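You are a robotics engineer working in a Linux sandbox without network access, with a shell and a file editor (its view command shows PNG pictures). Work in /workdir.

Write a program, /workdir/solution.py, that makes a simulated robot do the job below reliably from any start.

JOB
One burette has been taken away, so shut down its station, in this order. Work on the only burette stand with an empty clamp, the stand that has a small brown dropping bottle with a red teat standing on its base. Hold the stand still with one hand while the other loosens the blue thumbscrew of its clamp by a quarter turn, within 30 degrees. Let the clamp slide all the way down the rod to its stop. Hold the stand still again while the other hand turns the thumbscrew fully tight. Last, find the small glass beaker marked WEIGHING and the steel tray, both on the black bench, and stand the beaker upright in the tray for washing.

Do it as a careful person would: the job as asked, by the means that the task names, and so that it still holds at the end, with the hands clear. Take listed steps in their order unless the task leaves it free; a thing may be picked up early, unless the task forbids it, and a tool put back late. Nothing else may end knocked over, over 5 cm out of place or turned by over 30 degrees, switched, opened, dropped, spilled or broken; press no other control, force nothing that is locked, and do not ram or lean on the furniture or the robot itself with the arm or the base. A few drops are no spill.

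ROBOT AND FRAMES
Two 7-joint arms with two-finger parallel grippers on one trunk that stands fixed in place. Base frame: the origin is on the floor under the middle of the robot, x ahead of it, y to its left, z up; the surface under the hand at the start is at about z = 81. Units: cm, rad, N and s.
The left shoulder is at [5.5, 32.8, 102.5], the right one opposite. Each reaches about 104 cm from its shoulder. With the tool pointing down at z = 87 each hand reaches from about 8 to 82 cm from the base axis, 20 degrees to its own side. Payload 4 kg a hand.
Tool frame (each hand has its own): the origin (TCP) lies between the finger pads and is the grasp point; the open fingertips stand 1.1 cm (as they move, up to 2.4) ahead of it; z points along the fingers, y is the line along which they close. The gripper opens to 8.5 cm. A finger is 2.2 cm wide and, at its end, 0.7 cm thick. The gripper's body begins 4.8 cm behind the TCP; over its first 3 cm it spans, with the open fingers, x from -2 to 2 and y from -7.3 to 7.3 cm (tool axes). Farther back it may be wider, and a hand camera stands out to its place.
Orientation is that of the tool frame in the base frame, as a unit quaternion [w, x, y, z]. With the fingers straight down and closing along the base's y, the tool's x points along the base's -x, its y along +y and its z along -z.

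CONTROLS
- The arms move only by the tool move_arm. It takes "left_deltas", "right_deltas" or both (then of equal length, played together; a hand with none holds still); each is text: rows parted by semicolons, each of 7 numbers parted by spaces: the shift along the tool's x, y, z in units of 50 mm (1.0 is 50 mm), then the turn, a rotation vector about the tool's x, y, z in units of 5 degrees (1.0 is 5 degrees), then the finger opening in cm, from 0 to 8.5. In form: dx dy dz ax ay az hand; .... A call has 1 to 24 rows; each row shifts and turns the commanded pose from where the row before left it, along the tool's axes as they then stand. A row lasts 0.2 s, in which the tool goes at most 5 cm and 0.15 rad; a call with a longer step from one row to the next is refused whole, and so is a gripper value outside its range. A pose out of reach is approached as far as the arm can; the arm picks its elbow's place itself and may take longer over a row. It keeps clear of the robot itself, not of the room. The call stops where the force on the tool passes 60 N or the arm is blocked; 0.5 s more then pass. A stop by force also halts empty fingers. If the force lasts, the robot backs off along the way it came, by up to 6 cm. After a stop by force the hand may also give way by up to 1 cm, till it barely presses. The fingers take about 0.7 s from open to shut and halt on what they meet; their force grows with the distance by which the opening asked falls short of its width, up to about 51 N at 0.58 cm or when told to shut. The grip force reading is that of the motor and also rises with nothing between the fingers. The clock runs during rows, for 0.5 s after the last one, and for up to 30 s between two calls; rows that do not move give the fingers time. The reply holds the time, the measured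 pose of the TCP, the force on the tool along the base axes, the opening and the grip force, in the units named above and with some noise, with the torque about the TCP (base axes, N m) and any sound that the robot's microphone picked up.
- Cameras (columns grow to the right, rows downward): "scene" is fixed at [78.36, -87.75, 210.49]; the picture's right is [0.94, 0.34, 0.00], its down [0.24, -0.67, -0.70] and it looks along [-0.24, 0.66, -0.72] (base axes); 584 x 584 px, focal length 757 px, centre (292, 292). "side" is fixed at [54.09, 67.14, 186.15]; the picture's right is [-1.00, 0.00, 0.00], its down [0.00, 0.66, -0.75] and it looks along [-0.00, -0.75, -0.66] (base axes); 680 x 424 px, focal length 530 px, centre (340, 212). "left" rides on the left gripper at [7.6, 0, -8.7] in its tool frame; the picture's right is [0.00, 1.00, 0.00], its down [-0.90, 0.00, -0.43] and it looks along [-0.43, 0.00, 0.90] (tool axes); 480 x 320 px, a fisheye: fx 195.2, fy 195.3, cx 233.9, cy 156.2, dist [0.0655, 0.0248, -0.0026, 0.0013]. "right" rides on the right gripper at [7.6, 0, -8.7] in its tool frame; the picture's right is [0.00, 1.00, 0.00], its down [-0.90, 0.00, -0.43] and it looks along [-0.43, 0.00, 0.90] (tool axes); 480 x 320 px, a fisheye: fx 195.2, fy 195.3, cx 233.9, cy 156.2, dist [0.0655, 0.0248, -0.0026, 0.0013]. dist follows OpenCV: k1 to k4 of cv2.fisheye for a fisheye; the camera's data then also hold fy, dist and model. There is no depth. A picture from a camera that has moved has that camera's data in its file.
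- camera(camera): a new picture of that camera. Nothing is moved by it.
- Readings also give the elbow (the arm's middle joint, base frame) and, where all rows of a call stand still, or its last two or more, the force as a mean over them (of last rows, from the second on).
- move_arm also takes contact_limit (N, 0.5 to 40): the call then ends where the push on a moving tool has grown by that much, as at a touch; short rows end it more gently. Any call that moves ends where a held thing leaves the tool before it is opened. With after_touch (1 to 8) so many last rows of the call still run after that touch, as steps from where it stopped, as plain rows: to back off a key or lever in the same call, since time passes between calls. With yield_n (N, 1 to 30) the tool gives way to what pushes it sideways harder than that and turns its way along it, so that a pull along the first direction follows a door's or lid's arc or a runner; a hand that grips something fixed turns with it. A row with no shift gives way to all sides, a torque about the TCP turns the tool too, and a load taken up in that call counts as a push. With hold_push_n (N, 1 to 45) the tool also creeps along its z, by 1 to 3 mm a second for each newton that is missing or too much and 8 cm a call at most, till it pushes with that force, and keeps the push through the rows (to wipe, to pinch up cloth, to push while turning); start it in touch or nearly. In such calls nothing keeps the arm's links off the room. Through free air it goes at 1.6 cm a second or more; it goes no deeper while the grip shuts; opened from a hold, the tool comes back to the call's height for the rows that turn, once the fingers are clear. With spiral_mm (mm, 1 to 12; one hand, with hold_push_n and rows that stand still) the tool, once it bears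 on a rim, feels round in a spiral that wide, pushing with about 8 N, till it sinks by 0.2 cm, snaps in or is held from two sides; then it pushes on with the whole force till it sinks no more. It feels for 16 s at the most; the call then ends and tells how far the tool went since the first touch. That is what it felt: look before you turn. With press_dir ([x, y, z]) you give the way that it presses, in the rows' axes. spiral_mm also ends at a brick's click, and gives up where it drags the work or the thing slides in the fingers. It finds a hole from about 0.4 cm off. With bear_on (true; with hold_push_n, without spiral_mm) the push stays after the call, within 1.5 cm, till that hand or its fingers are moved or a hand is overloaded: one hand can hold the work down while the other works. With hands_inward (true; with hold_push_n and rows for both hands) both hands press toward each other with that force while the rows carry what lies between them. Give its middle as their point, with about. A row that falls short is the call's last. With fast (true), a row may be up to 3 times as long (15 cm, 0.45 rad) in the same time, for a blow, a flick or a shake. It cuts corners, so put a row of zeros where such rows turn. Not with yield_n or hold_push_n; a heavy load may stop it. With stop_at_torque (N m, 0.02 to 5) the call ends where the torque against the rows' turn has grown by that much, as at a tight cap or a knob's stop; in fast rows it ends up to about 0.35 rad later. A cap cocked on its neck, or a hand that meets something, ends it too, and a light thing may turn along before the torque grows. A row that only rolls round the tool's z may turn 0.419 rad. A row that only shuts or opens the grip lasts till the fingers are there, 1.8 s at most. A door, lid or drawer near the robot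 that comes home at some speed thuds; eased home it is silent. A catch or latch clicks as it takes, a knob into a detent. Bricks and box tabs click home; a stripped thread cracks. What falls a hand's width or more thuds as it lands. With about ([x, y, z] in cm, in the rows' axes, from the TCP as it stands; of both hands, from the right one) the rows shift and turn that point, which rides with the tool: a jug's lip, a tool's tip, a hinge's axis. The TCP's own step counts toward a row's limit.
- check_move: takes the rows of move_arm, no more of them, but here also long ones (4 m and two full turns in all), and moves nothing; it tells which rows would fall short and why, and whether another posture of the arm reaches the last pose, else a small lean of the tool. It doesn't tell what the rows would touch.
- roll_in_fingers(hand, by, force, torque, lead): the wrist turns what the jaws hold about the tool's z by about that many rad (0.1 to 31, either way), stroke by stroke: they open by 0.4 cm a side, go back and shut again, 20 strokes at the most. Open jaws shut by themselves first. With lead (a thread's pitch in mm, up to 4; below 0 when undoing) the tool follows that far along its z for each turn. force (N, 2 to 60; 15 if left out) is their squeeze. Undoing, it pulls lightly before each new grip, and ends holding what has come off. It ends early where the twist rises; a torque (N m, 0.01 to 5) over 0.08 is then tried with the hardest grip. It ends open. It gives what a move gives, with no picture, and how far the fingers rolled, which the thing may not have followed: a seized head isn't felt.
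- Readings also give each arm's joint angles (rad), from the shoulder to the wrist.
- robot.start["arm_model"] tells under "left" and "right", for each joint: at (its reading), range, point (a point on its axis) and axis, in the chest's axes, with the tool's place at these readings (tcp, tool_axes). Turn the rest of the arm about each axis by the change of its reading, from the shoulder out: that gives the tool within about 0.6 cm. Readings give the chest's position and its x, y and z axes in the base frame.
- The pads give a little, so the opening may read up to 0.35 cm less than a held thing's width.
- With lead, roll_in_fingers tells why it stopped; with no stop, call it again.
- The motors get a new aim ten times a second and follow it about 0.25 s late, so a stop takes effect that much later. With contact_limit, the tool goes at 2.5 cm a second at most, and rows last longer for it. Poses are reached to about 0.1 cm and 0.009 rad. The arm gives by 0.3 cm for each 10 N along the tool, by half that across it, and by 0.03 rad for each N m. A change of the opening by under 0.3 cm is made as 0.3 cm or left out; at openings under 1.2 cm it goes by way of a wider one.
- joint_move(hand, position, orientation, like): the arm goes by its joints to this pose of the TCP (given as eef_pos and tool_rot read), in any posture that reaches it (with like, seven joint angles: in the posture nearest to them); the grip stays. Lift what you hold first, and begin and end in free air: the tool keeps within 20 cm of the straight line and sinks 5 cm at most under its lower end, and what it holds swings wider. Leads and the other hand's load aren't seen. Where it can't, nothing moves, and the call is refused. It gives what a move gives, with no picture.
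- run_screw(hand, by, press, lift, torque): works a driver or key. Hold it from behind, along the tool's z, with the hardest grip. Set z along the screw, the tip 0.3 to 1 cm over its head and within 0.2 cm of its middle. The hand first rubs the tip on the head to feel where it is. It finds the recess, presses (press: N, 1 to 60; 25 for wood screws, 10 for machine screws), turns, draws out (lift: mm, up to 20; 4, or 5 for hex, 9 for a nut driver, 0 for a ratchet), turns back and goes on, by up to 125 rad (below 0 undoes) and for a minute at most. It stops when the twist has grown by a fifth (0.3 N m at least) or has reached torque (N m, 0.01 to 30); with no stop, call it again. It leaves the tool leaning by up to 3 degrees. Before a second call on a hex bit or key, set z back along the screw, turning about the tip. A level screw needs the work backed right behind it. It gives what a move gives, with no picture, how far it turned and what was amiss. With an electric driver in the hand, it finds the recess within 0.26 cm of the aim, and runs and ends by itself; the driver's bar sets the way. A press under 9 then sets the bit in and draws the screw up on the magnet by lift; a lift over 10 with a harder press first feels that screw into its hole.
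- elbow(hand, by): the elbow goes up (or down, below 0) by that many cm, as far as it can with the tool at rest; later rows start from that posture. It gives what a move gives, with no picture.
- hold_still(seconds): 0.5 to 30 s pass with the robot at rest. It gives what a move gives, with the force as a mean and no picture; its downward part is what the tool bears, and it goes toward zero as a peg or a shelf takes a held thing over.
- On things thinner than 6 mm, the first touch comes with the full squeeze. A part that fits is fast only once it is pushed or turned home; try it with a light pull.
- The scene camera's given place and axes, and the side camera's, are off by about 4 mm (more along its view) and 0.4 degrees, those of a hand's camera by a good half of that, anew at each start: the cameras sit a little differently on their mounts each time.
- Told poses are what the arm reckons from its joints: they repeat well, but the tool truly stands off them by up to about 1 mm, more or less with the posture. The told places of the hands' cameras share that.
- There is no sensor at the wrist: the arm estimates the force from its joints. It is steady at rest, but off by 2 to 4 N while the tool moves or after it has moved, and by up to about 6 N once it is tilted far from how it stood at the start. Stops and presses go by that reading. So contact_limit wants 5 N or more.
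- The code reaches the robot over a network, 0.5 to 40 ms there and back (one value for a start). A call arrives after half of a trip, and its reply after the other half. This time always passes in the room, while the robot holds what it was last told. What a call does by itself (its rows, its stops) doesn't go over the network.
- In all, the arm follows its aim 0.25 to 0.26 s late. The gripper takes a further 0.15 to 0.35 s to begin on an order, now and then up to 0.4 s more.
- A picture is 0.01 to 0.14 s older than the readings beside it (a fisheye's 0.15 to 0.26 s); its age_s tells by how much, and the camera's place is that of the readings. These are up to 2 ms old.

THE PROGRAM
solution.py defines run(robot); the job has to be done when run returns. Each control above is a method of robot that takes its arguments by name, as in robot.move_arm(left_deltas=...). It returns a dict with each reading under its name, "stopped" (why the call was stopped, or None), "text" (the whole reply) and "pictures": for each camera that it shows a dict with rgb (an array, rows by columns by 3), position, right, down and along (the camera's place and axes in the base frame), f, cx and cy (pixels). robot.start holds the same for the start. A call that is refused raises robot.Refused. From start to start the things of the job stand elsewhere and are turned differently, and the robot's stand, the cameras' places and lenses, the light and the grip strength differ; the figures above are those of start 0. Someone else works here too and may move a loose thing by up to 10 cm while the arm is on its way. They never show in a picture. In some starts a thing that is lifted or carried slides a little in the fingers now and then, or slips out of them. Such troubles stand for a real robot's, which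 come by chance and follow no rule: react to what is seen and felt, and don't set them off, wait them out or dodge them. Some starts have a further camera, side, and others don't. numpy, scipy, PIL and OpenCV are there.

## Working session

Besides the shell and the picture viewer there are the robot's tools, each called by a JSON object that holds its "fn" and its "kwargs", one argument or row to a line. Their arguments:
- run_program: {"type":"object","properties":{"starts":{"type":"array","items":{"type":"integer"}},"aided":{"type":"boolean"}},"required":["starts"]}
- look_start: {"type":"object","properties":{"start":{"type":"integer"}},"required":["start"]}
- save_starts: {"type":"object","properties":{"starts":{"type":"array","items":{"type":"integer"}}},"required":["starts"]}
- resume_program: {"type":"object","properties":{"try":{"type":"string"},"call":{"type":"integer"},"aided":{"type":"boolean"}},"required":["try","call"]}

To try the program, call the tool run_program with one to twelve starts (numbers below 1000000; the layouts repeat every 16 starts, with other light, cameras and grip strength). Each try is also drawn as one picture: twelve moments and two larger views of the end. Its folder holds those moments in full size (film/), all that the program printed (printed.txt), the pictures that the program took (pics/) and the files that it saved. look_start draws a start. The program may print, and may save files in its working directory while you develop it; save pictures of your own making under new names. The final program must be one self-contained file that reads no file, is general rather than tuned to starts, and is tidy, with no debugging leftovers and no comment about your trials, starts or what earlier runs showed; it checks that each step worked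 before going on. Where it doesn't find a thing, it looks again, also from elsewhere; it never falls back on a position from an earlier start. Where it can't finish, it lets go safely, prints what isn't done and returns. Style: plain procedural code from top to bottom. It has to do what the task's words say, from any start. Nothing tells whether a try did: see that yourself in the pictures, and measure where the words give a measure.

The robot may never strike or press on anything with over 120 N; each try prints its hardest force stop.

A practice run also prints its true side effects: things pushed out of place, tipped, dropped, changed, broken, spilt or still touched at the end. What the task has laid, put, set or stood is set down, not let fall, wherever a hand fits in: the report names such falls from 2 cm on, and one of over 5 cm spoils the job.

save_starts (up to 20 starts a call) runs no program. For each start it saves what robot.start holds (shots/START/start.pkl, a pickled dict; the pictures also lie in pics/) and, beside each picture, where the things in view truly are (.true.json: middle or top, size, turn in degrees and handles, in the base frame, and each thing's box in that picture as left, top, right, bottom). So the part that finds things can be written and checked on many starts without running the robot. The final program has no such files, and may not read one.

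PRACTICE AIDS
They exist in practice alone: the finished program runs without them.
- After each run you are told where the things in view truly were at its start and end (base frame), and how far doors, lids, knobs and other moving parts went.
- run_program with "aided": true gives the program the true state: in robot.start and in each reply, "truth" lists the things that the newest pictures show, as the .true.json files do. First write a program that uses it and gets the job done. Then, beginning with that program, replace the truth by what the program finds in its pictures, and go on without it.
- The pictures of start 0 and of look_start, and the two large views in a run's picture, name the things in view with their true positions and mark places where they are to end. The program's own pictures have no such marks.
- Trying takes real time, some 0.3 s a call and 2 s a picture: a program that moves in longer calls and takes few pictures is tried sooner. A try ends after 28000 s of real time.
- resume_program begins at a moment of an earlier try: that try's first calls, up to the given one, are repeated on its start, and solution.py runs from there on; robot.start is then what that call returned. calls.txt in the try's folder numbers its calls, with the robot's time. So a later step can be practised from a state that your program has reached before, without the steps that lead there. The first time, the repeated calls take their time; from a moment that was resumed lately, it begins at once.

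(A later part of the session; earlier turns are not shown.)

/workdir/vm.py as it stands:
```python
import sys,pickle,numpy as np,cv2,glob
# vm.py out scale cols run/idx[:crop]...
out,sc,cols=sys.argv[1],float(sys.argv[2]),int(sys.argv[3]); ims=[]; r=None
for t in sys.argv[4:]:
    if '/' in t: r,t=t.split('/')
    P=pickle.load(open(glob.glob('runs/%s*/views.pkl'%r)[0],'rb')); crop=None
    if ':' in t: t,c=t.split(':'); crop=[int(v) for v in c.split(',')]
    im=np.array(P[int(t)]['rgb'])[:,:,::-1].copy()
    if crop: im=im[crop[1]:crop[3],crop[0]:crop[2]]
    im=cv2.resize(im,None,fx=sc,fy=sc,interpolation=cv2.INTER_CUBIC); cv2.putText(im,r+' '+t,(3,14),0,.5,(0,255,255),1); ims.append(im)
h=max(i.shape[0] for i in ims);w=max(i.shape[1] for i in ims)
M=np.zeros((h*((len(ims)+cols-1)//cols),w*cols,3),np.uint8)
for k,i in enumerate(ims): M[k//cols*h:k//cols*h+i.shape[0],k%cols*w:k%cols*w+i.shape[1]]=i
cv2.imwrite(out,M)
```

View /workdir/runs/012_start23/film.png

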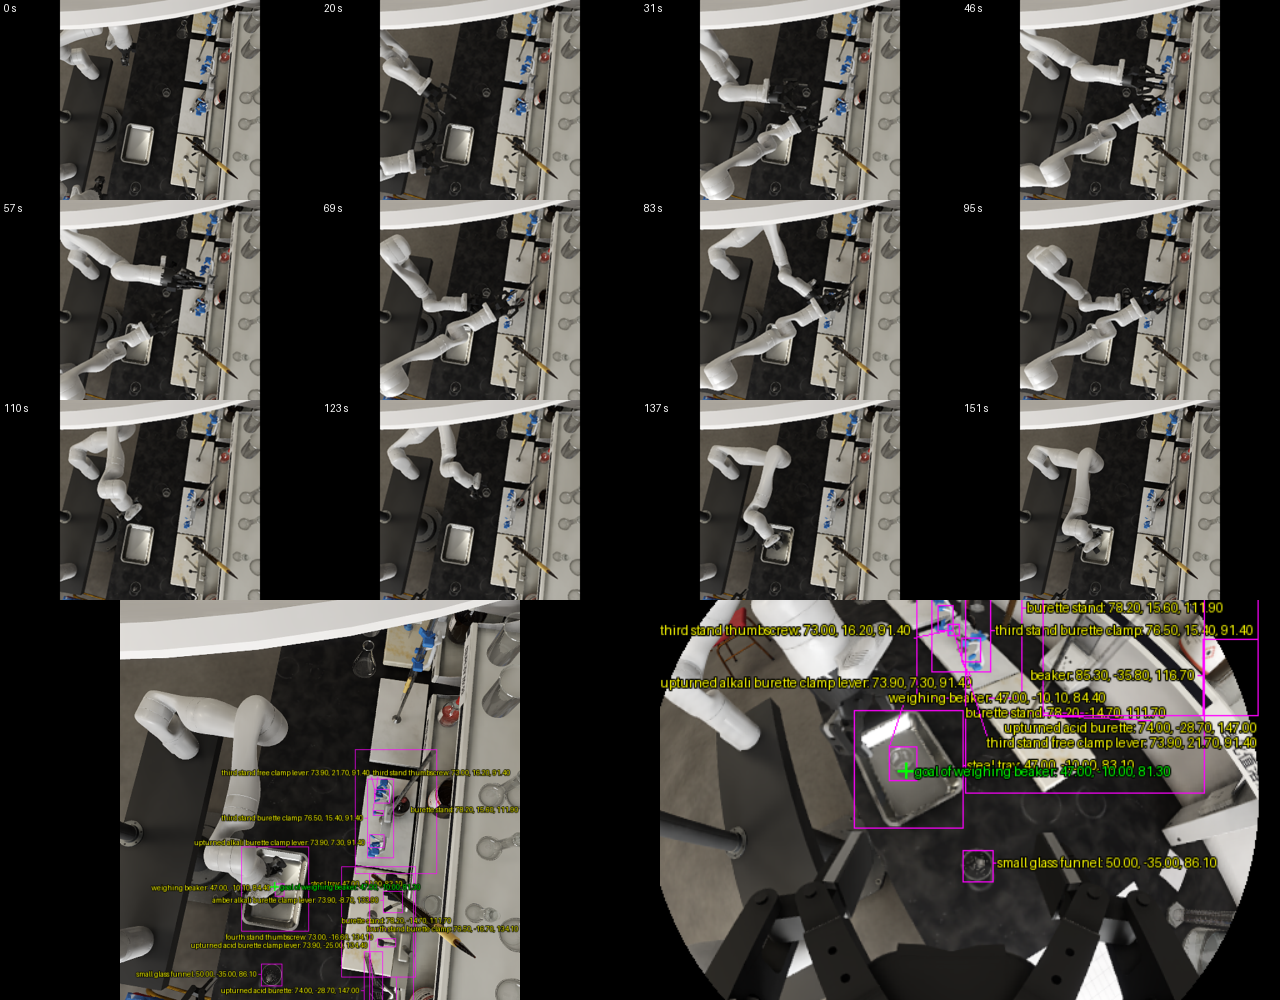

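```bash
cd /workdir; cp main.py good_v1.py; sed -n '/find_wing -> \[.* 9[01]\./,$p' runs/012_start23/log.txt | cut -c1-250
```

```text
    find_wing -> [72.87 16.18 91.42]
r t=67.7 n=4 p=[ 68.4   10.09 119.78] z=[0.77 0.64 0.  ] e=[ 0.01 -0.02 -0.02] 0.005 F=[-0.7, -1.5, 0.2] M=[-0.09, 0.19, 0.11] w=8.51 q=[ 0.2  0.6 -0.5  1.7  0.1 -0.7  0.2]   
    mount_error -> [0.06 0.01 0.22]
PIC 10 right [([73.0, 16.2, 91.4], 103.4), ([59.4, 24.3, 84.0], 0), ([47.0, -10.0, 83.1], 0)]
    fit_rod -> [76.99 15.81  0.    0.04]
r t=69.4 n=4 p=[ 73.94  14.58 119.81] z=[0.77 0.64 0.  ] e=[-0.03 -0.    0.01] 0.001 F=[0.9, -1.9, 0.2] M=[-0.06, 0.24, 0.28] w=5.04 q=[ 0.3  0.7 -0.5  1.5  0.1 -0.5  0.2]   
r t=71.0 n=5 p=[ 77.06  17.13 119.82] z=[0.77 0.64 0.  ] e=[ 0.01 -0.01  0.02] 0.001 F=[0.8, -0.6, 0.3] M=[-0.2, 0.22, 0.14] w=5.04 q=[ 0.3  0.8 -0.4  1.3  0.1 -0.4  0.2]   
r t=72.3 n=1 p=[ 77.05  17.17 119.81] z=[0.77 0.64 0.  ] e=[-0.01  0.04 -0.01] 0.012 F=[1.0, -0.1, 0.3] M=[-0.56, -0.08, 0.22] w=0.97 q=[ 0.3  0.8 -0.4  1.3  0.1 -0.4  0.2]   
l t=73.8 n=5 p=[66.68 15.18 94.31] z=[ 0.89  0.15 -0.42] e=[ 0.07  0.06 -0.07] 0.002 F=[-2.5, 1.3, -0.3] M=[0.1, -0.3, -0.05] w=8.51 q=[ 0.5  0.7 -0.1  2.  -1.  -0.9  0.5]   
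PIC 11 left [([73.0, 16.2, 91.4], 103.4), ([59.4, 24.3, 84.0], 0), ([47.0, -10.0, 83.1], 0)]
    wing_angle -> -110.58
    locate_wing -> None
l t=77.5 n=15 p=[66.1  18.56 95.18] z=[ 0.83 -0.3  -0.46] e=[-0.09 -0.06  0.09] 0.005 F=[-4.6, -0.3, -1.3] M=[0.01, -0.44, 0.42] w=8.51 q=[-0.5  0.8 -0.9  2.2 -0.3 -0.7 -1. ]   
PIC 12 left [([73.0, 16.2, 91.4], 103.4), ([59.4, 24.3, 84.0], 0), ([47.0, -10.0, 83.1], 0)]
    wing_angle -> -110.58
    wing_angle -> -93.75
    locate_wing -> ([72.96 16.06 91.37], -102.17)
l t=79.2 n=3 p=[69.22 17.79 93.12] z=[ 0.84 -0.36 -0.41] e=[ 0.01  0.11 -0.01] 0.005 F=[-2.9, -0.8, 0.5] M=[-0.04, -0.06, 0.4] w=2.97 q=[-0.5  0.9 -0.9  2.1 -0.2 -0.7 -1.1]   
l t=81.4 n=8 p=[72.17 16.33 91.65] z=[ 0.83 -0.36 -0.42] e=[ 0.04 -0.09 -0.02] 0.004 F=[-3.7, 0.6, -0.2] M=[-0.06, -0.18, 0.44] w=2.97 q=[-0.4  1.  -0.9  2.  -0.2 -0.7 -1.1] {'contact_limit': 7}  
l t=82.7 n=1 p=[72.23 16.36 91.74] z=[ 0.84 -0.36 -0.42] e=[0.06 0.03 0.09] 0.004 F=[-2.0, 0.1, 1.8] M=[-0.04, -0.1, 0.4] w=1.32 q=[-0.4  1.  -0.9  2.  -0.2 -0.7 -1.1]   
    take_wing -> 1.32
l t=85.8 n=13 p=[72.21 15.83 91.62] z=[ 0.84  0.33 -0.44] e=[-0.02  0.17 -0.02] 0.007 F=[-0.6, 3.4, 1.6] M=[-0.08, -0.19, -0.55] w=1.32 q=[ 0.5  0.8 -0.1  1.7 -1.3 -0.9  0.3] {'stop_at_torque': 1.0}  
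    turn_wing -> 77.46
l t=89.1 n=21 p=[72.22 15.72 91.42] z=[ 0.84  0.48 -0.24] e=[0.01 0.08 0.08] 0.345 F=[-2.3, 2.4, -0.9] M=[0.12, -0.63, -0.32] w=1.32 q=[ 0.7  1.   0.   1.6 -1.4 -1.2  0.6] {'stop_at_torque': 0.6} stopped in row 14 (left hand): the torque grew by the 
    turn_wing -> 25.51
l t=90.3 n=1 p=[72.22 15.72 91.42] z=[ 0.84  0.48 -0.25] e=[0. 0. 0.] 0.010 F=[-2.2, 1.1, -3.2] M=[0.26, -0.7, -0.06] w=3.04 q=[ 0.7  1.   0.   1.6 -1.4 -1.2  0.6]   
l t=91.8 n=5 p=[67.14 12.86 92.92] z=[ 0.84  0.48 -0.25] e=[-0.03  0.01 -0.  ] 0.003 F=[-2.6, 1.4, 0.1] M=[0.24, -0.28, -0.27] w=3.04 q=[ 0.8  0.9 -0.   1.7 -1.5 -1.2  0.6]   
l t=93.5 n=6 p=[66.75 14.95 94.35] z=[ 0.89  0.15 -0.43] e=[ 0.04 -0.05  0.02] 0.008 F=[-3.1, 1.0, -0.9] M=[0.03, -0.45, 0.01] w=8.51 q=[ 0.6  0.7 -0.1  2.  -1.  -0.9  0.5]   
PIC 13 left [([73.0, 16.2, 91.4], 0.1), ([59.4, 24.3, 84.0], 0), ([47.0, -10.0, 83.1], 0)]
    wing_angle -> 1.14
r t=95.0 n=1 p=[ 77.06  17.16 119.8 ] z=[0.77 0.64 0.  ] e=[ 0.01 -0.01 -0.01] 0.005 F=[0.7, -1.3, -0.3] M=[-0.01, 0.18, 0.31] w=4.99 q=[ 0.3  0.8 -0.4  1.3  0.1 -0.4  0.2]   
r t=97.1 n=8 p=[ 66.24   8.26 119.8 ] z=[0.77 0.64 0.  ] e=[-0.07  0.07  0.04] 0.002 F=[1.8, -0.7, -0.9] M=[0.05, 0.28, 0.36] w=4.99 q=[ 0.2  0.5 -0.5  1.8  0.1 -0.7  0.2]   
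r t=101.4 n=17 p=[ 46.   -44.01 126.11] z=[ 0.75  0.43 -0.5 ] e=[ 0.   -0.01  0.11] 0.005 F=[-0.4, -0.4, 0.8] M=[-0.03, 0.32, 0.02] w=8.51 q=[-1.1 -0.  -0.1  1.7  2.1 -1.5 -1.5]   
l t=103.8 n=9 p=[ 46.94   2.98 107.97] z=[ 0.75 -0.52 -0.42] e=[-0.06 -0.02 -0.03] 0.005 F=[-3.8, 0.4, -1.4] M=[0.02, -0.29, 0.5] w=8.51 q=[ 0.4  0.1 -0.3  2.4 -0.2 -0.4  0.1]   
l t=110.4 n=10 p=[ 44.07   5.03 107.96] z=[ 0.14 -0.1  -0.99] e=[ 0.07  0.03 -0.04] 0.008 F=[-1.9, 1.1, 1.5] M=[-0.04, -0.31, 0.01] w=8.51 q=[-0.1  0.8 -1.7  1.4 -2.2 -1.7  2.3]   
l t=112.3 n=7 p=[ 40.98 -13.99 107.97] z=[ 0.18 -0.   -0.98] e=[-0.02  0.01 -0.03] 0.008 F=[-1.8, 0.6, 1.3] M=[0.12, -0.15, 0.06] w=8.51 q=[ 0.6  0.9 -1.3  0.9 -2.1 -1.8  1.7]   
PIC 14 left [([73.0, 16.2, 91.4], 0.1), ([59.4, 24.3, 84.0], 0), ([47.0, -10.0, 83.1], 0)]
l t=114.3 n=7 p=[ 41.09   5.02 108.12] z=[ 0.18  0.   -0.98] e=[0.09 0.02 0.12] 0.005 F=[-0.4, 0.5, 0.9] M=[-0.06, -0.18, -0.13] w=8.51 q=[-0.1  0.7 -1.6  1.5 -2.3 -1.6  1.7]   
PIC 15 left [([73.0, 16.2, 91.4], 0.1), ([59.4, 24.3, 84.0], 0), ([47.0, -10.0, 83.1], 0)]
l t=116.3 n=7 p=[ 41.03  23.97 107.97] z=[ 0.17 -0.   -0.99] e=[ 0.03 -0.03 -0.03] 0.006 F=[-1.5, -1.6, 0.1] M=[0.26, -0.19, -0.13] w=8.51 q=[-0.8  0.7 -2.   1.7 -2.3 -1.6  1.9]   
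PIC 16 left [([73.0, 16.2, 91.4], 0.1), ([59.4, 24.3, 84.0], 0), ([47.0, -10.0, 83.1], 0)]
    find_tray -> ([ 46.95 -10.05  89.  ], 0.88)
    find_rims -> (([59.46 24.16 81.  ], 0.82), ([ 49.41 -32.    81.  ], 0.30), ([ 52.51 -17.73  81.  ], 0.16))
r t=120.9 n=7 p=[ 44.91 -34.05 118.01] z=[ 0.35  0.61 -0.71] e=[-0.04  0.    0.01] 0.008 F=[1.9, -0.8, 0.3] M=[0.04, 0.32, 0.27] w=8.51 q=[-0.9  0.1 -0.3  1.6  2.4 -1.5 -1.4]   
l t=123.0 n=8 p=[55.7  24.17 91.22] z=[ 0.47  0.   -0.88] e=[-0.01  0.01  0.06] 0.005 F=[-4.2, 1.1, -0.9] M=[-0.14, -0.55, 0.02] w=8.51 q=[-0.6  1.  -1.5  2.  -1.6 -1.2  1.7]   
PIC 17 left [([73.0, 16.2, 91.4], 0.1), ([59.4, 24.3, 84.0], 0), ([47.0, -10.0, 83.1], 0)]
    find_rims -> (([59.4  24.15 81.  ], 1.00), ([65.61 12.35 81.  ], 0.14), ([51.51 28.41 81.  ], 0.07))
l t=124.4 n=3 p=[56.35 24.13 89.82] z=[ 0.47  0.   -0.88] e=[ 0.   -0.02 -0.02] 0.004 F=[-3.1, 0.8, 2.0] M=[-0.19, -0.22, 0.19] w=8.51 q=[-0.6  1.  -1.5  2.  -1.6 -1.2  1.7]   
l t=127.5 n=13 p=[59.38 24.12 84.07] z=[ 0.46 -0.01 -0.89] e=[-0.02 -0.03 -0.03] 0.010 F=[-2.1, -0.4, 0.7] M=[0.14, -0.17, 0.23] w=8.51 q=[-0.5  1.1 -1.4  2.  -1.4 -1.2  1.6] {'contact_limit': 7}  
l t=129.6 n=1 p=[59.36 24.15 84.04] z=[ 0.46 -0.01 -0.89] e=[-0.02  0.03 -0.03] 0.000 F=[-2.2, -1.0, 1.2] M=[0.17, -0.17, 0.2] w=4.60 q=[-0.5  1.1 -1.4  2.  -1.4 -1.2  1.6]   
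    pick_up -> True
l t=131.3 n=6 p=[59.42 24.14 89.88] z=[ 0.46 -0.01 -0.89] e=[ 0.06 -0.01  0.08] 0.002 F=[-1.6, 0.1, -0.1] M=[-0.03, -0.31, -0.18] w=4.60 q=[-0.6  1.  -1.5  1.9 -1.6 -1.2  1.7]   
l t=135.3 n=17 p=[ 46.91 -10.03  89.62] z=[ 0.33 -0.33 -0.88] e=[-0.04  0.02 -0.18] 0.007 F=[-2.1, -0.5, 0.7] M=[0.15, -0.14, 0.11] w=4.60 q=[ 0.1  1.1 -1.5  1.7 -1.6 -1.2  2. ]   
    mount_error -> [0.05 0.01 0.22]
PIC 18 right [([73.0, 16.2, 91.4], 0.1), ([47.0, -10.0, 89.5], 0), ([47.0, -10.0, 83.1], 0)]
    find_tray -> ([ 47.2  -10.05  91.75], 0.67)
l t=137.2 n=6 p=[ 46.94 -10.12  86.99] z=[ 0.33 -0.33 -0.89] e=[ 0.03 -0.09 -0.01] 0.003 F=[-2.5, -0.3, 0.2] M=[0.22, -0.1, 0.46] w=4.60 q=[ 0.1  1.2 -1.4  1.8 -1.5 -1.1  2. ] {'contact_limit': 7}  
l t=142.0 n=22 p=[ 46.93 -10.12  84.48] z=[ 0.33 -0.33 -0.88] e=[ 0.02 -0.09  0.78] 0.003 F=[-2.4, 0.3, 2.2] M=[0.13, -0.12, 0.19] w=4.60 q=[ 0.1  1.2 -1.4  1.8 -1.5 -1.1  1.9] {'contact_limit': 7} stopped in row 21 (left hand): the force on the tool
    set_down -> True
    carry_to_tray -> True
l t=143.4 n=1 p=[ 46.93 -10.13  84.48] z=[ 0.33 -0.33 -0.88] e=[ 0.   -0.01  0.  ] 0.000 F=[-2.4, 0.1, 1.6] M=[0.13, -0.15, 0.19] w=7.04 q=[ 0.1  1.2 -1.4  1.8 -1.5 -1.1  1.9]   
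l t=145.1 n=6 p=[43.99 -7.07 92.46] z=[ 0.33 -0.33 -0.89] e=[-0.    0.06  0.02] 0.002 F=[-1.8, -0.9, -0.1] M=[0.33, -0.22, 0.04] w=7.04 q=[ 0.   1.  -1.5  1.8 -1.6 -1.2  2. ]   
l t=146.3 n=3 p=[42.66 -5.74 95.93] z=[ 0.33 -0.33 -0.88] e=[ 0.03 -0.01 -0.05] 0.006 F=[-2.0, -0.7, -0.5] M=[0.22, -0.32, 0.16] w=8.51 q=[-0.   1.  -1.6  1.9 -1.7 -1.2  2. ]   
PIC 19 left [([73.0, 16.2, 91.4], 0.1), ([47.0, -10.1, 84.4], 0), ([47.0, -10.0, 83.1], 0)]
    find_tray -> ([ 46.7  -10.1   89.75], 0.87)
    find_rims -> (([ 51.75 -17.53  81.4 ], 0.28), ([ 41.55 -17.73  81.4 ], 0.22), ([50.29 -6.88 81.4 ], 0.18))
l t=148.4 n=7 p=[40.71 -9.03 96.01] z=[ 0.46 -0.09 -0.88] e=[0.02 0.01 0.03] 0.005 F=[-1.5, 1.7, -0.2] M=[-0.11, -0.17, -0.05] w=8.51 q=[ 0.4  0.9 -1.4  1.7 -1.8 -1.4  1.3]   
PIC 20 left [([73.0, 16.2, 91.4], 0.1), ([47.0, -10.1, 84.4], 0), ([47.0, -10.0, 83.1], 0)]
    find_tray -> ([ 46.8  -10.25  89.  ], 0.87)
    find_rims -> (([ 46.93 -10.19  81.4 ], 0.50), ([ 51.77 -17.95  81.4 ], 0.23), ([48.7  -4.68 81.4 ], 0.15))
l t=150.8 n=8 p=[45.17 -8.67 97.26] z=[ 0.12 -0.12 -0.99] e=[-0.03 -0.02 -0.04] 0.008 F=[-0.6, -1.1, 0.9] M=[0.26, -0.04, -0.01] w=8.51 q=[ 0.2  1.  -1.5  1.3 -2.  -1.6  2.4]   
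PIC 21 left [([73.0, 16.2, 91.4], 0.1), ([47.0, -10.1, 84.4], 0), ([47.0, -10.0, 83.1], 0)]
    find_tray -> ([ 47.   -10.    88.25], 0.93)
    find_rims -> (([ 47.02 -10.13  81.4 ], 0.94), ([ 49.97 -16.35  81.4 ], 0.18), ([42.07 -2.41 81.4 ], 0.12))
    beaker_in_tray -> True
```

```bash
cd /workdir && python3 vm.py v/a.png 1.3 3 012_start23/18 19 20 21 012_start21/19 012_start28/19 && for s in 21 28 18; do echo == $s; grep -E "find_|wing_angle|locate|turn_wing|take_wing" runs/012_start$s/log.txt | cut -c1-130; done
```

```text
== 21
    find_teat -> [81.  21.  95.3]
    find_heading -> 0.03
    find_wing -> [ 73.22  17.72 134.31]
    wing_angle -> 1.17
    locate_wing -> None
    wing_angle -> 1.17
    wing_angle -> -0.86
    locate_wing -> ([ 72.9   17.68 134.41], 0.15)
    take_wing -> 1.08
    turn_wing -> -103.55
    find_wing -> [73.52 16.56 90.81]
    wing_angle -> -109.04
    locate_wing -> None
    wing_angle -> -109.04
    wing_angle -> -95.31
    locate_wing -> ([72.88 16.4  91.45], -102.18)
    take_wing -> 1.31
    turn_wing -> 77.29
    turn_wing -> 25.83
    wing_angle -> 0.07
    find_tray -> ([47.15 -9.6  90.5 ], 0.93)
    find_rims -> (([59.58  1.71 81.  ], 0.80), ([ 49.66 -31.7   81.  ], 0.27), ([52.58 -1.85 81.  ], 0.14))
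    find_rims -> (([59.43  1.57 81.  ], 1.00), ([53.11 -2.38 81.  ], 0.25), ([51.68  2.36 81.  ], 0.12))
    find_tray -> ([ 46.9  -10.05  89.5 ], 0.78)
    find_tray -> ([46.95 -9.95 90.  ], 0.87)
    find_rims -> (([47.24 -9.43 81.4 ], 0.72), ([ 51.93 -17.32  81.4 ], 0.29), ([ 41.8 -17.5  81.4], 0.18))
== 28
    find_teat -> [71.  10.5 94.8]
    find_heading -> 0.22
    find_wing -> [ 63.2    7.71 134.28]
    wing_angle -> 0.13
    locate_wing -> None
    wing_angle -> 0.13
    wing_angle -> 0.01
    locate_wing -> ([ 62.96   7.7  134.37], 0.07)
    take_wing -> 1.08
    turn_wing -> -103.99
    find_wing -> [63.17  6.46 91.16]
    wing_angle -> -111.42
    locate_wing -> None
    wing_angle -> -111.42
    wing_angle -> -95.54
    locate_wing -> ([62.96  6.35 91.41], -103.48)
    take_wing -> 1.32
    turn_wing -> 78.34
    turn_wing -> 26.71
    wing_angle -> 0.92
    find_tray -> ([ 37.15 -19.65  90.75], 0.54)
    find_rims -> (([54.36  0.81 81.  ], 0.88), ([ 41.05 -40.12  81.  ], 0.25), ([ 65.41 -41.36  81.  ], 0.13))
    find_rims -> (([54.47  0.7  81.  ], 1.00), ([57.07  4.33 81.  ], 0.15), ([65.36 11.66 81.  ], 0.07))
    find_tray -> ([ 36.8  -19.95  90.  ], 0.75)
    find_tray -> ([ 36.9  -19.9   89.75], 0.87)
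    find_rims -> (([ 37.15 -19.64  81.4 ], 0.96), ([ 42.14 -27.66  81.4 ], 0.24), ([ 40.23 -14.04  81.4 ], 0.23))
== 18
    find_teat -> [76.5 10.5 94.8]
    find_heading -> -0.06
    find_wing -> [ 68.07   7.53 134.41]
    wing_angle -> 0.10
    locate_wing -> None
    wing_angle -> 0.10
    wing_angle -> -0.60
    locate_wing -> ([ 67.91   7.59 134.44], -0.25)
    take_wing -> 1.09
    turn_wing -> -103.91
    find_wing -> [68.22  6.29 91.13]
    wing_angle -> -110.26
    locate_wing -> None
    wing_angle -> -110.26
    wing_angle -> -95.70
    locate_wing -> ([67.93  6.19 91.46], -102.98)
    take_wing -> 1.32
    turn_wing -> 77.52
    turn_wing -> 26.53
    wing_angle -> 0.50
    find_tray -> ([ 41.95 -19.9   90.5 ], 0.86)
    find_rims -> (([32.18 14.65 81.  ], 0.56), ([ 45.23 -40.55  81.  ], 0.25), ([ 32.2  -25.91  81.  ], 0.16))
    find_rims -> (([32.14 14.61 81.  ], 0.74), ([34.05  9.12 81.  ], 0.13), ([34.99 18.43 81.  ], 0.06))
    find_tray -> ([ 41.8  -20.05  91.25], 0.58)
    find_tray -> ([ 41.8  -20.15  89.5 ], 0.87)
    find_rims -> (([ 42.05 -19.99  81.4 ], 0.76), ([ 47.1  -27.86  81.4 ], 0.29), ([ 36.69 -27.59  81.4 ], 0.25))
```

View /workdir/v/a.png

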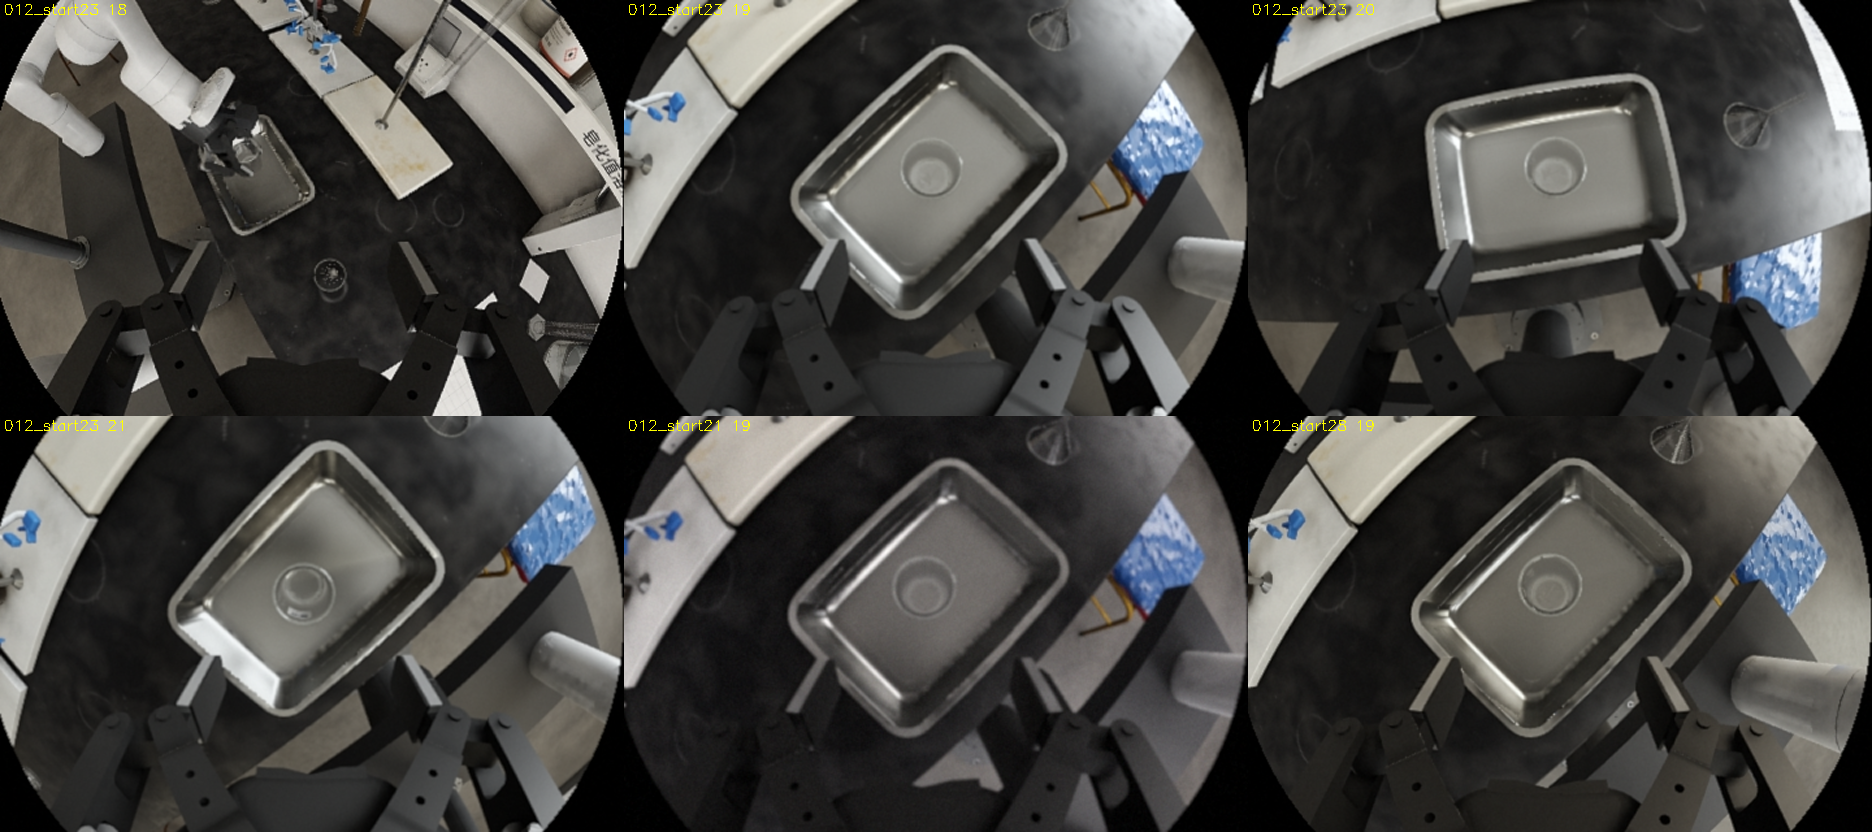

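{"fn": "run_program", "kwargs": {
  "starts": [16,17,19,20,22,24,25,26,27,29,30,31],
  "aided": true
}}

```text
start 16: the program ran to its end; ended at 141 s after 78 calls; force stops 0; side effects: none; picture: runs/013_start16/film.png
truly, at the start (base frame, cm): burette stand middle [73.2, 5.6, 111.9], turned -90.0 degrees; third stand thumbscrew middle [68.0, 7.6, 134.4], turned to 0.0 degrees (shut 0.0, open 180.0); third stand burette clamp middle [71.5, 6.8, 134.4], slid to -0.0 (shut 0.0, open 43.0); weighing beaker middle [53.6, 3.7, 84.0], turned -66.0 degrees; steel tray top [42.0, -20.0, 81.3], turned -90.0 degrees; small glass funnel middle [45.0, -45.0, 86.1], turned -90.0 degrees; steel tray middle [42.0, -20.0, 83.1], turned -90.0 degrees; acid burette stopcock middle [66.6, 51.2, 119.9], turned to 0.0 degrees (shut 0.0, open 90.0); fourth stand thumbscrew middle [68.0, -26.6, 134.1], turned to -0.0 degrees (shut 0.0, open 180.0); upturned acid burette clamp lever middle [68.9, -35.0, 134.4], turned to -0.5 degrees (shut 0.0, open 35.0); alkali burette clamp lever middle [68.9, 34.2, 136.7], turned to -0.5 degrees (shut 0.0, open 35.0); second stand thumbscrew middle [68.0, 41.3, 136.7], turned to 0.0 degrees (shut 0.0, open 180.0); amber alkali burette clamp lever middle [68.9, -18.7, 133.9], turned to -0.5 degrees (shut 0.0, open 35.0); fourth stand burette clamp middle [71.5, -26.7, 134.1], slid to 0.0 (shut 0.0, open 42.0); second stand burette clamp middle [71.5, 41.4, 136.7], slid to 0.0 (shut 0.0, open 45.0); amber alkali burette middle [69.0, -17.9, 139.9], turned 89.0 degrees
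truly, at the end (base frame, cm): burette stand middle [73.1, 5.6, 111.9], turned -90.0 degrees; third stand thumbscrew middle [67.9, 6.3, 91.4], turned to 0.0 degrees (shut 0.0, open 180.0); third stand burette clamp middle [71.4, 5.5, 91.4], slid to 43.0 (shut 0.0, open 43.0); weighing beaker middle [42.4, -19.5, 84.4], turned -112.0 degrees; steel tray top [42.0, -20.0, 81.3], turned -90.0 degrees; steel tray middle [42.0, -20.0, 83.1], turned -90.0 degrees; small glass funnel middle [45.0, -45.0, 86.1], turned -90.0 degrees; upturned alkali burette clamp lever middle [68.8, -2.6, 91.4], turned to -12.0 degrees (shut 0.0, open 35.0); upturned acid burette clamp lever middle [68.9, -35.0, 134.4], turned to -0.5 degrees (shut 0.0, open 35.0); fourth stand thumbscrew middle [68.0, -26.6, 134.1], turned to -0.0 degrees (shut 0.0, open 180.0); burette stand middle [73.2, -24.7, 111.7], turned -90.0 degrees; fourth stand burette clamp middle [71.5, -26.7, 134.1], slid to 0.0 (shut 0.0, open 42.0); upturned acid burette middle [69.0, -38.7, 147.0], turned 91.0 degrees; beaker middle [80.3, -45.8, 116.7], turned -122.0 degrees; amber alkali burette clamp lever middle [68.9, -18.7, 133.9], turned to -0.5 degrees (shut 0.0, open 35.0); third stand free clamp lever middle [68.9, 11.8, 91.4], turned to -12.0 degrees (shut 0.0, open 35.0)
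truly, parts that move: third stand thumbscrew turns from 0 (shut) to 180 (open) degrees: 0 at the start, 0 to 104.6 on the way, 0 at the end; third stand burette clamp slides from 0 (shut) to 430 (open) mm: -0 at the start, -0 to 430 on the way, 430 at the end; acid burette stopcock turns from 0 (shut) to 90 (open) degrees: 0 at the start, 0 to 0 on the way, 0 at the end; fourth stand thumbscrew turns from 0 (shut) to 180 (open) degrees: -0 at the start, -0 to -0 on the way, -0 at the end; upturned acid burette clamp lever turns from 0 (shut) to 35 (open) degrees: -0.5 at the start, -0.5 to -0.5 on the way, -0.5 at the end; alkali burette clamp lever turns from 0 (shut) to 35 (open) degrees: -0.5 at the start, -0.5 to -0.5 on the way, -0.5 at the end; second stand thumbscrew turns from 0 (shut) to 180 (open) degrees: 0 at the start, 0 to 0 on the way, 0 at the end; amber alkali burette clamp lever turns from 0 (shut) to 35 (open) degrees: -0.5 at the start, -0.5 to -0.5 on the way, -0.5 at the end
The station is shut down and the beaker stands in the tray.

start 17: the program ran to its end; ended at 145 s after 78 calls; force stops 0; side effects: none; picture: runs/013_start17/film.png
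truly, at the start (base frame, cm): burette stand middle [73.2, 15.6, 111.9], turned -90.0 degrees; third stand thumbscrew middle [68.0, 17.6, 134.4], turned to 0.0 degrees (shut 0.0, open 180.0); third stand burette clamp middle [71.5, 16.8, 134.4], slid to -0.0 (shut 0.0, open 43.0); weighing beaker middle [51.7, 14.8, 84.0], turned -177.0 degrees; steel tray top [42.0, -10.0, 81.3], turned -90.0 degrees; small glass funnel middle [45.0, -35.0, 86.1], turned -90.0 degrees; steel tray middle [42.0, -10.0, 83.1], turned -90.0 degrees; upturned acid burette clamp lever middle [68.9, -25.0, 134.4], turned to -0.5 degrees (shut 0.0, open 35.0); third stand free clamp lever middle [69.0, 23.1, 134.4], turned to -12.0 degrees (shut 0.0, open 35.0); acid burette stopcock middle [66.6, 61.2, 119.9], turned to 0.0 degrees (shut 0.0, open 90.0); alkali burette clamp lever middle [68.9, 44.2, 136.7], turned to -0.5 degrees (shut 0.0, open 35.0); fourth stand thumbscrew middle [68.0, -16.6, 134.1], turned to -0.0 degrees (shut 0.0, open 180.0); second stand thumbscrew middle [68.0, 51.3, 136.7], turned to 0.0 degrees (shut 0.0, open 180.0); beaker middle [80.3, -35.8, 116.7], turned -122.0 degrees; fourth stand burette clamp middle [71.5, -16.7, 134.1], slid to 0.0 (shut 0.0, open 42.0); dropping bottle middle [81.0, 38.6, 118.0], turned -128.0 degrees
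truly, at the end (base frame, cm): burette stand middle [73.2, 15.6, 111.9], turned -90.0 degrees; third stand thumbscrew middle [68.0, 16.2, 91.4], turned to 0.2 degrees (shut 0.0, open 180.0); third stand burette clamp middle [71.5, 15.4, 91.4], slid to 43.0 (shut 0.0, open 43.0); weighing beaker middle [42.0, -9.7, 84.4], turned 136.0 degrees; steel tray top [42.0, -10.0, 81.3], turned -90.0 degrees; steel tray middle [42.0, -10.0, 83.1], turned -90.0 degrees; small glass funnel middle [45.0, -35.0, 86.1], turned -90.0 degrees; upturned alkali burette clamp lever middle [69.0, 7.3, 91.4], turned to -12.0 degrees (shut 0.0, open 35.0); upturned acid burette clamp lever middle [68.9, -25.0, 134.4], turned to -0.5 degrees (shut 0.0, open 35.0); right cupboard left drawer middle [49.2, -0.7, 63.2], slid to 1.4 (shut 0.0, open 36.0); fourth stand thumbscrew middle [68.0, -16.6, 134.1], turned to -0.0 degrees (shut 0.0, open 180.0); burette stand middle [73.2, -14.7, 111.7], turned -90.0 degrees; fourth stand burette clamp middle [71.5, -16.7, 134.1], slid to 0.0 (shut 0.0, open 42.0); upturned acid burette middle [69.0, -28.7, 147.0], turned 91.0 degrees; beaker middle [80.3, -35.8, 116.7], turned -122.0 degrees; amber alkali burette clamp lever middle [68.9, -8.7, 133.9], turned to -0.5 degrees (shut 0.0, open 35.0)
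truly, parts that move: third stand thumbscrew turns from 0 (shut) to 180 (open) degrees: 0 at the start, 0 to 103.5 on the way, 0.2 at the end; third stand burette clamp slides from 0 (shut) to 430 (open) mm: -0 at the start, -0 to 430 on the way, 430 at the end; upturned acid burette clamp lever turns from 0 (shut) to 35 (open) degrees: -0.5 at the start, -0.5 to -0.5 on the way, -0.5 at the end; third stand free clamp lever turns from 0 (shut) to 35 (open) degrees: -12 at the start, -12 to -12 on the way, -12 at the end; acid burette stopcock turns from 0 (shut) to 90 (open) degrees: 0 at the start, 0 to 0 on the way, 0 at the end; alkali burette clamp lever turns from 0 (shut) to 35 (open) degrees: -0.5 at the start, -0.5 to -0.5 on the way, -0.5 at the end; fourth stand thumbscrew turns from 0 (shut) to 180 (open) degrees: -0 at the start, -0 to -0 on the way, -0 at the end; second stand thumbscrew turns from 0 (shut) to 180 (open) degrees: 0 at the start, 0 to 0 on the way, 0 at the end
The station is shut down and the beaker stands in the tray.

start 19: the program ran to its end; ended at 151 s after 80 calls; force stops 0; side effects: none; picture: runs/013_start19/film.png
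truly, at the start (base frame, cm): burette stand middle [78.2, 15.6, 111.9], turned -90.0 degrees; third stand thumbscrew middle [73.0, 17.6, 134.4], turned to 0.0 degrees (shut 0.0, open 180.0); third stand burette clamp middle [76.5, 16.8, 134.4], slid to -0.0 (shut 0.0, open 43.0); weighing beaker middle [46.6, 22.0, 84.0], turned 76.0 degrees; steel tray top [47.0, -10.0, 81.3], turned -90.0 degrees; small glass funnel middle [50.0, -35.0, 86.1], turned -90.0 degrees; steel tray middle [47.0, -10.0, 83.1], turned -90.0 degrees; upturned acid burette clamp lever middle [73.9, -25.0, 134.4], turned to -0.5 degrees (shut 0.0, open 35.0); third stand free clamp lever middle [74.0, 23.1, 134.4], turned to -12.0 degrees (shut 0.0, open 35.0); acid burette stopcock middle [71.6, 61.2, 119.9], turned to 0.0 degrees (shut 0.0, open 90.0); fourth stand thumbscrew middle [73.0, -16.6, 134.1], turned to -0.0 degrees (shut 0.0, open 180.0); alkali burette clamp lever middle [73.9, 44.2, 136.7], turned to -0.5 degrees (shut 0.0, open 35.0)
truly, at the end (base frame, cm): burette stand middle [78.2, 15.6, 111.9], turned -90.0 degrees; third stand thumbscrew middle [73.0, 16.2, 91.4], turned to 0.2 degrees (shut 0.0, open 180.0); third stand burette clamp middle [76.5, 15.4, 91.4], slid to 43.0 (shut 0.0, open 43.0); weighing beaker middle [47.2, -9.6, 84.4], turned 29.0 degrees; steel tray top [47.0, -10.0, 81.3], turned -90.0 degrees; steel tray middle [47.0, -10.0, 83.1], turned -90.0 degrees; small glass funnel middle [50.0, -35.0, 86.1], turned -90.0 degrees; upturned acid burette clamp lever middle [73.9, -25.0, 134.4], turned to -0.5 degrees (shut 0.0, open 35.0); fourth stand thumbscrew middle [73.0, -16.6, 134.1], turned to -0.0 degrees (shut 0.0, open 180.0); upturned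 alkali burette clamp lever middle [74.0, 7.3, 91.4], turned to -12.0 degrees (shut 0.0, open 35.0); fourth stand burette clamp middle [76.5, -16.7, 134.1], slid to 0.0 (shut 0.0, open 42.0); upturned acid burette middle [74.0, -28.7, 147.0], turned 91.0 degrees; burette stand middle [78.2, -14.7, 111.7], turned -90.0 degrees; beaker middle [85.3, -35.8, 116.7], turned -122.0 degrees; amber alkali burette clamp lever middle [73.9, -8.7, 133.9], turned to -0.5 degrees (shut 0.0, open 35.0); reagent bottle middle [87.6, -29.9, 123.5], turned -136.0 degrees
truly, parts that move: third stand thumbscrew turns from 0 (shut) to 180 (open) degrees: 0 at the start, 0 to 104.8 on the way, 0.2 at the end; third stand burette clamp slides from 0 (shut) to 430 (open) mm: -0 at the start, -0 to 430 on the way, 430 at the end; upturned acid burette clamp lever turns from 0 (shut) to 35 (open) degrees: -0.5 at the start, -0.5 to -0.5 on the way, -0.5 at the end; third stand free clamp lever turns from 0 (shut) to 35 (open) degrees: -12 at the start, -12 to -12 on the way, -12 at the end; acid burette stopcock turns from 0 (shut) to 90 (open) degrees: 0 at the start, 0 to 0 on the way, 0 at the end; fourth stand thumbscrew turns from 0 (shut) to 180 (open) degrees: -0 at the start, -0 to -0 on the way, -0 at the end; alkali burette clamp lever turns from 0 (shut) to 35 (open) degrees: -0.5 at the start, -0.5 to -0.5 on the way, -0.5 at the end; upturned alkali burette clamp lever turns from 0 (shut) to 35 (open) degrees: -12 at the start, -12 to -12 on the way, -12 at the end
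The station is shut down and the beaker stands in the tray.

start 20: the program ran to its end; ended at 151 s after 78 calls; force stops 0; side effects: none; picture: runs/013_start20/film.png
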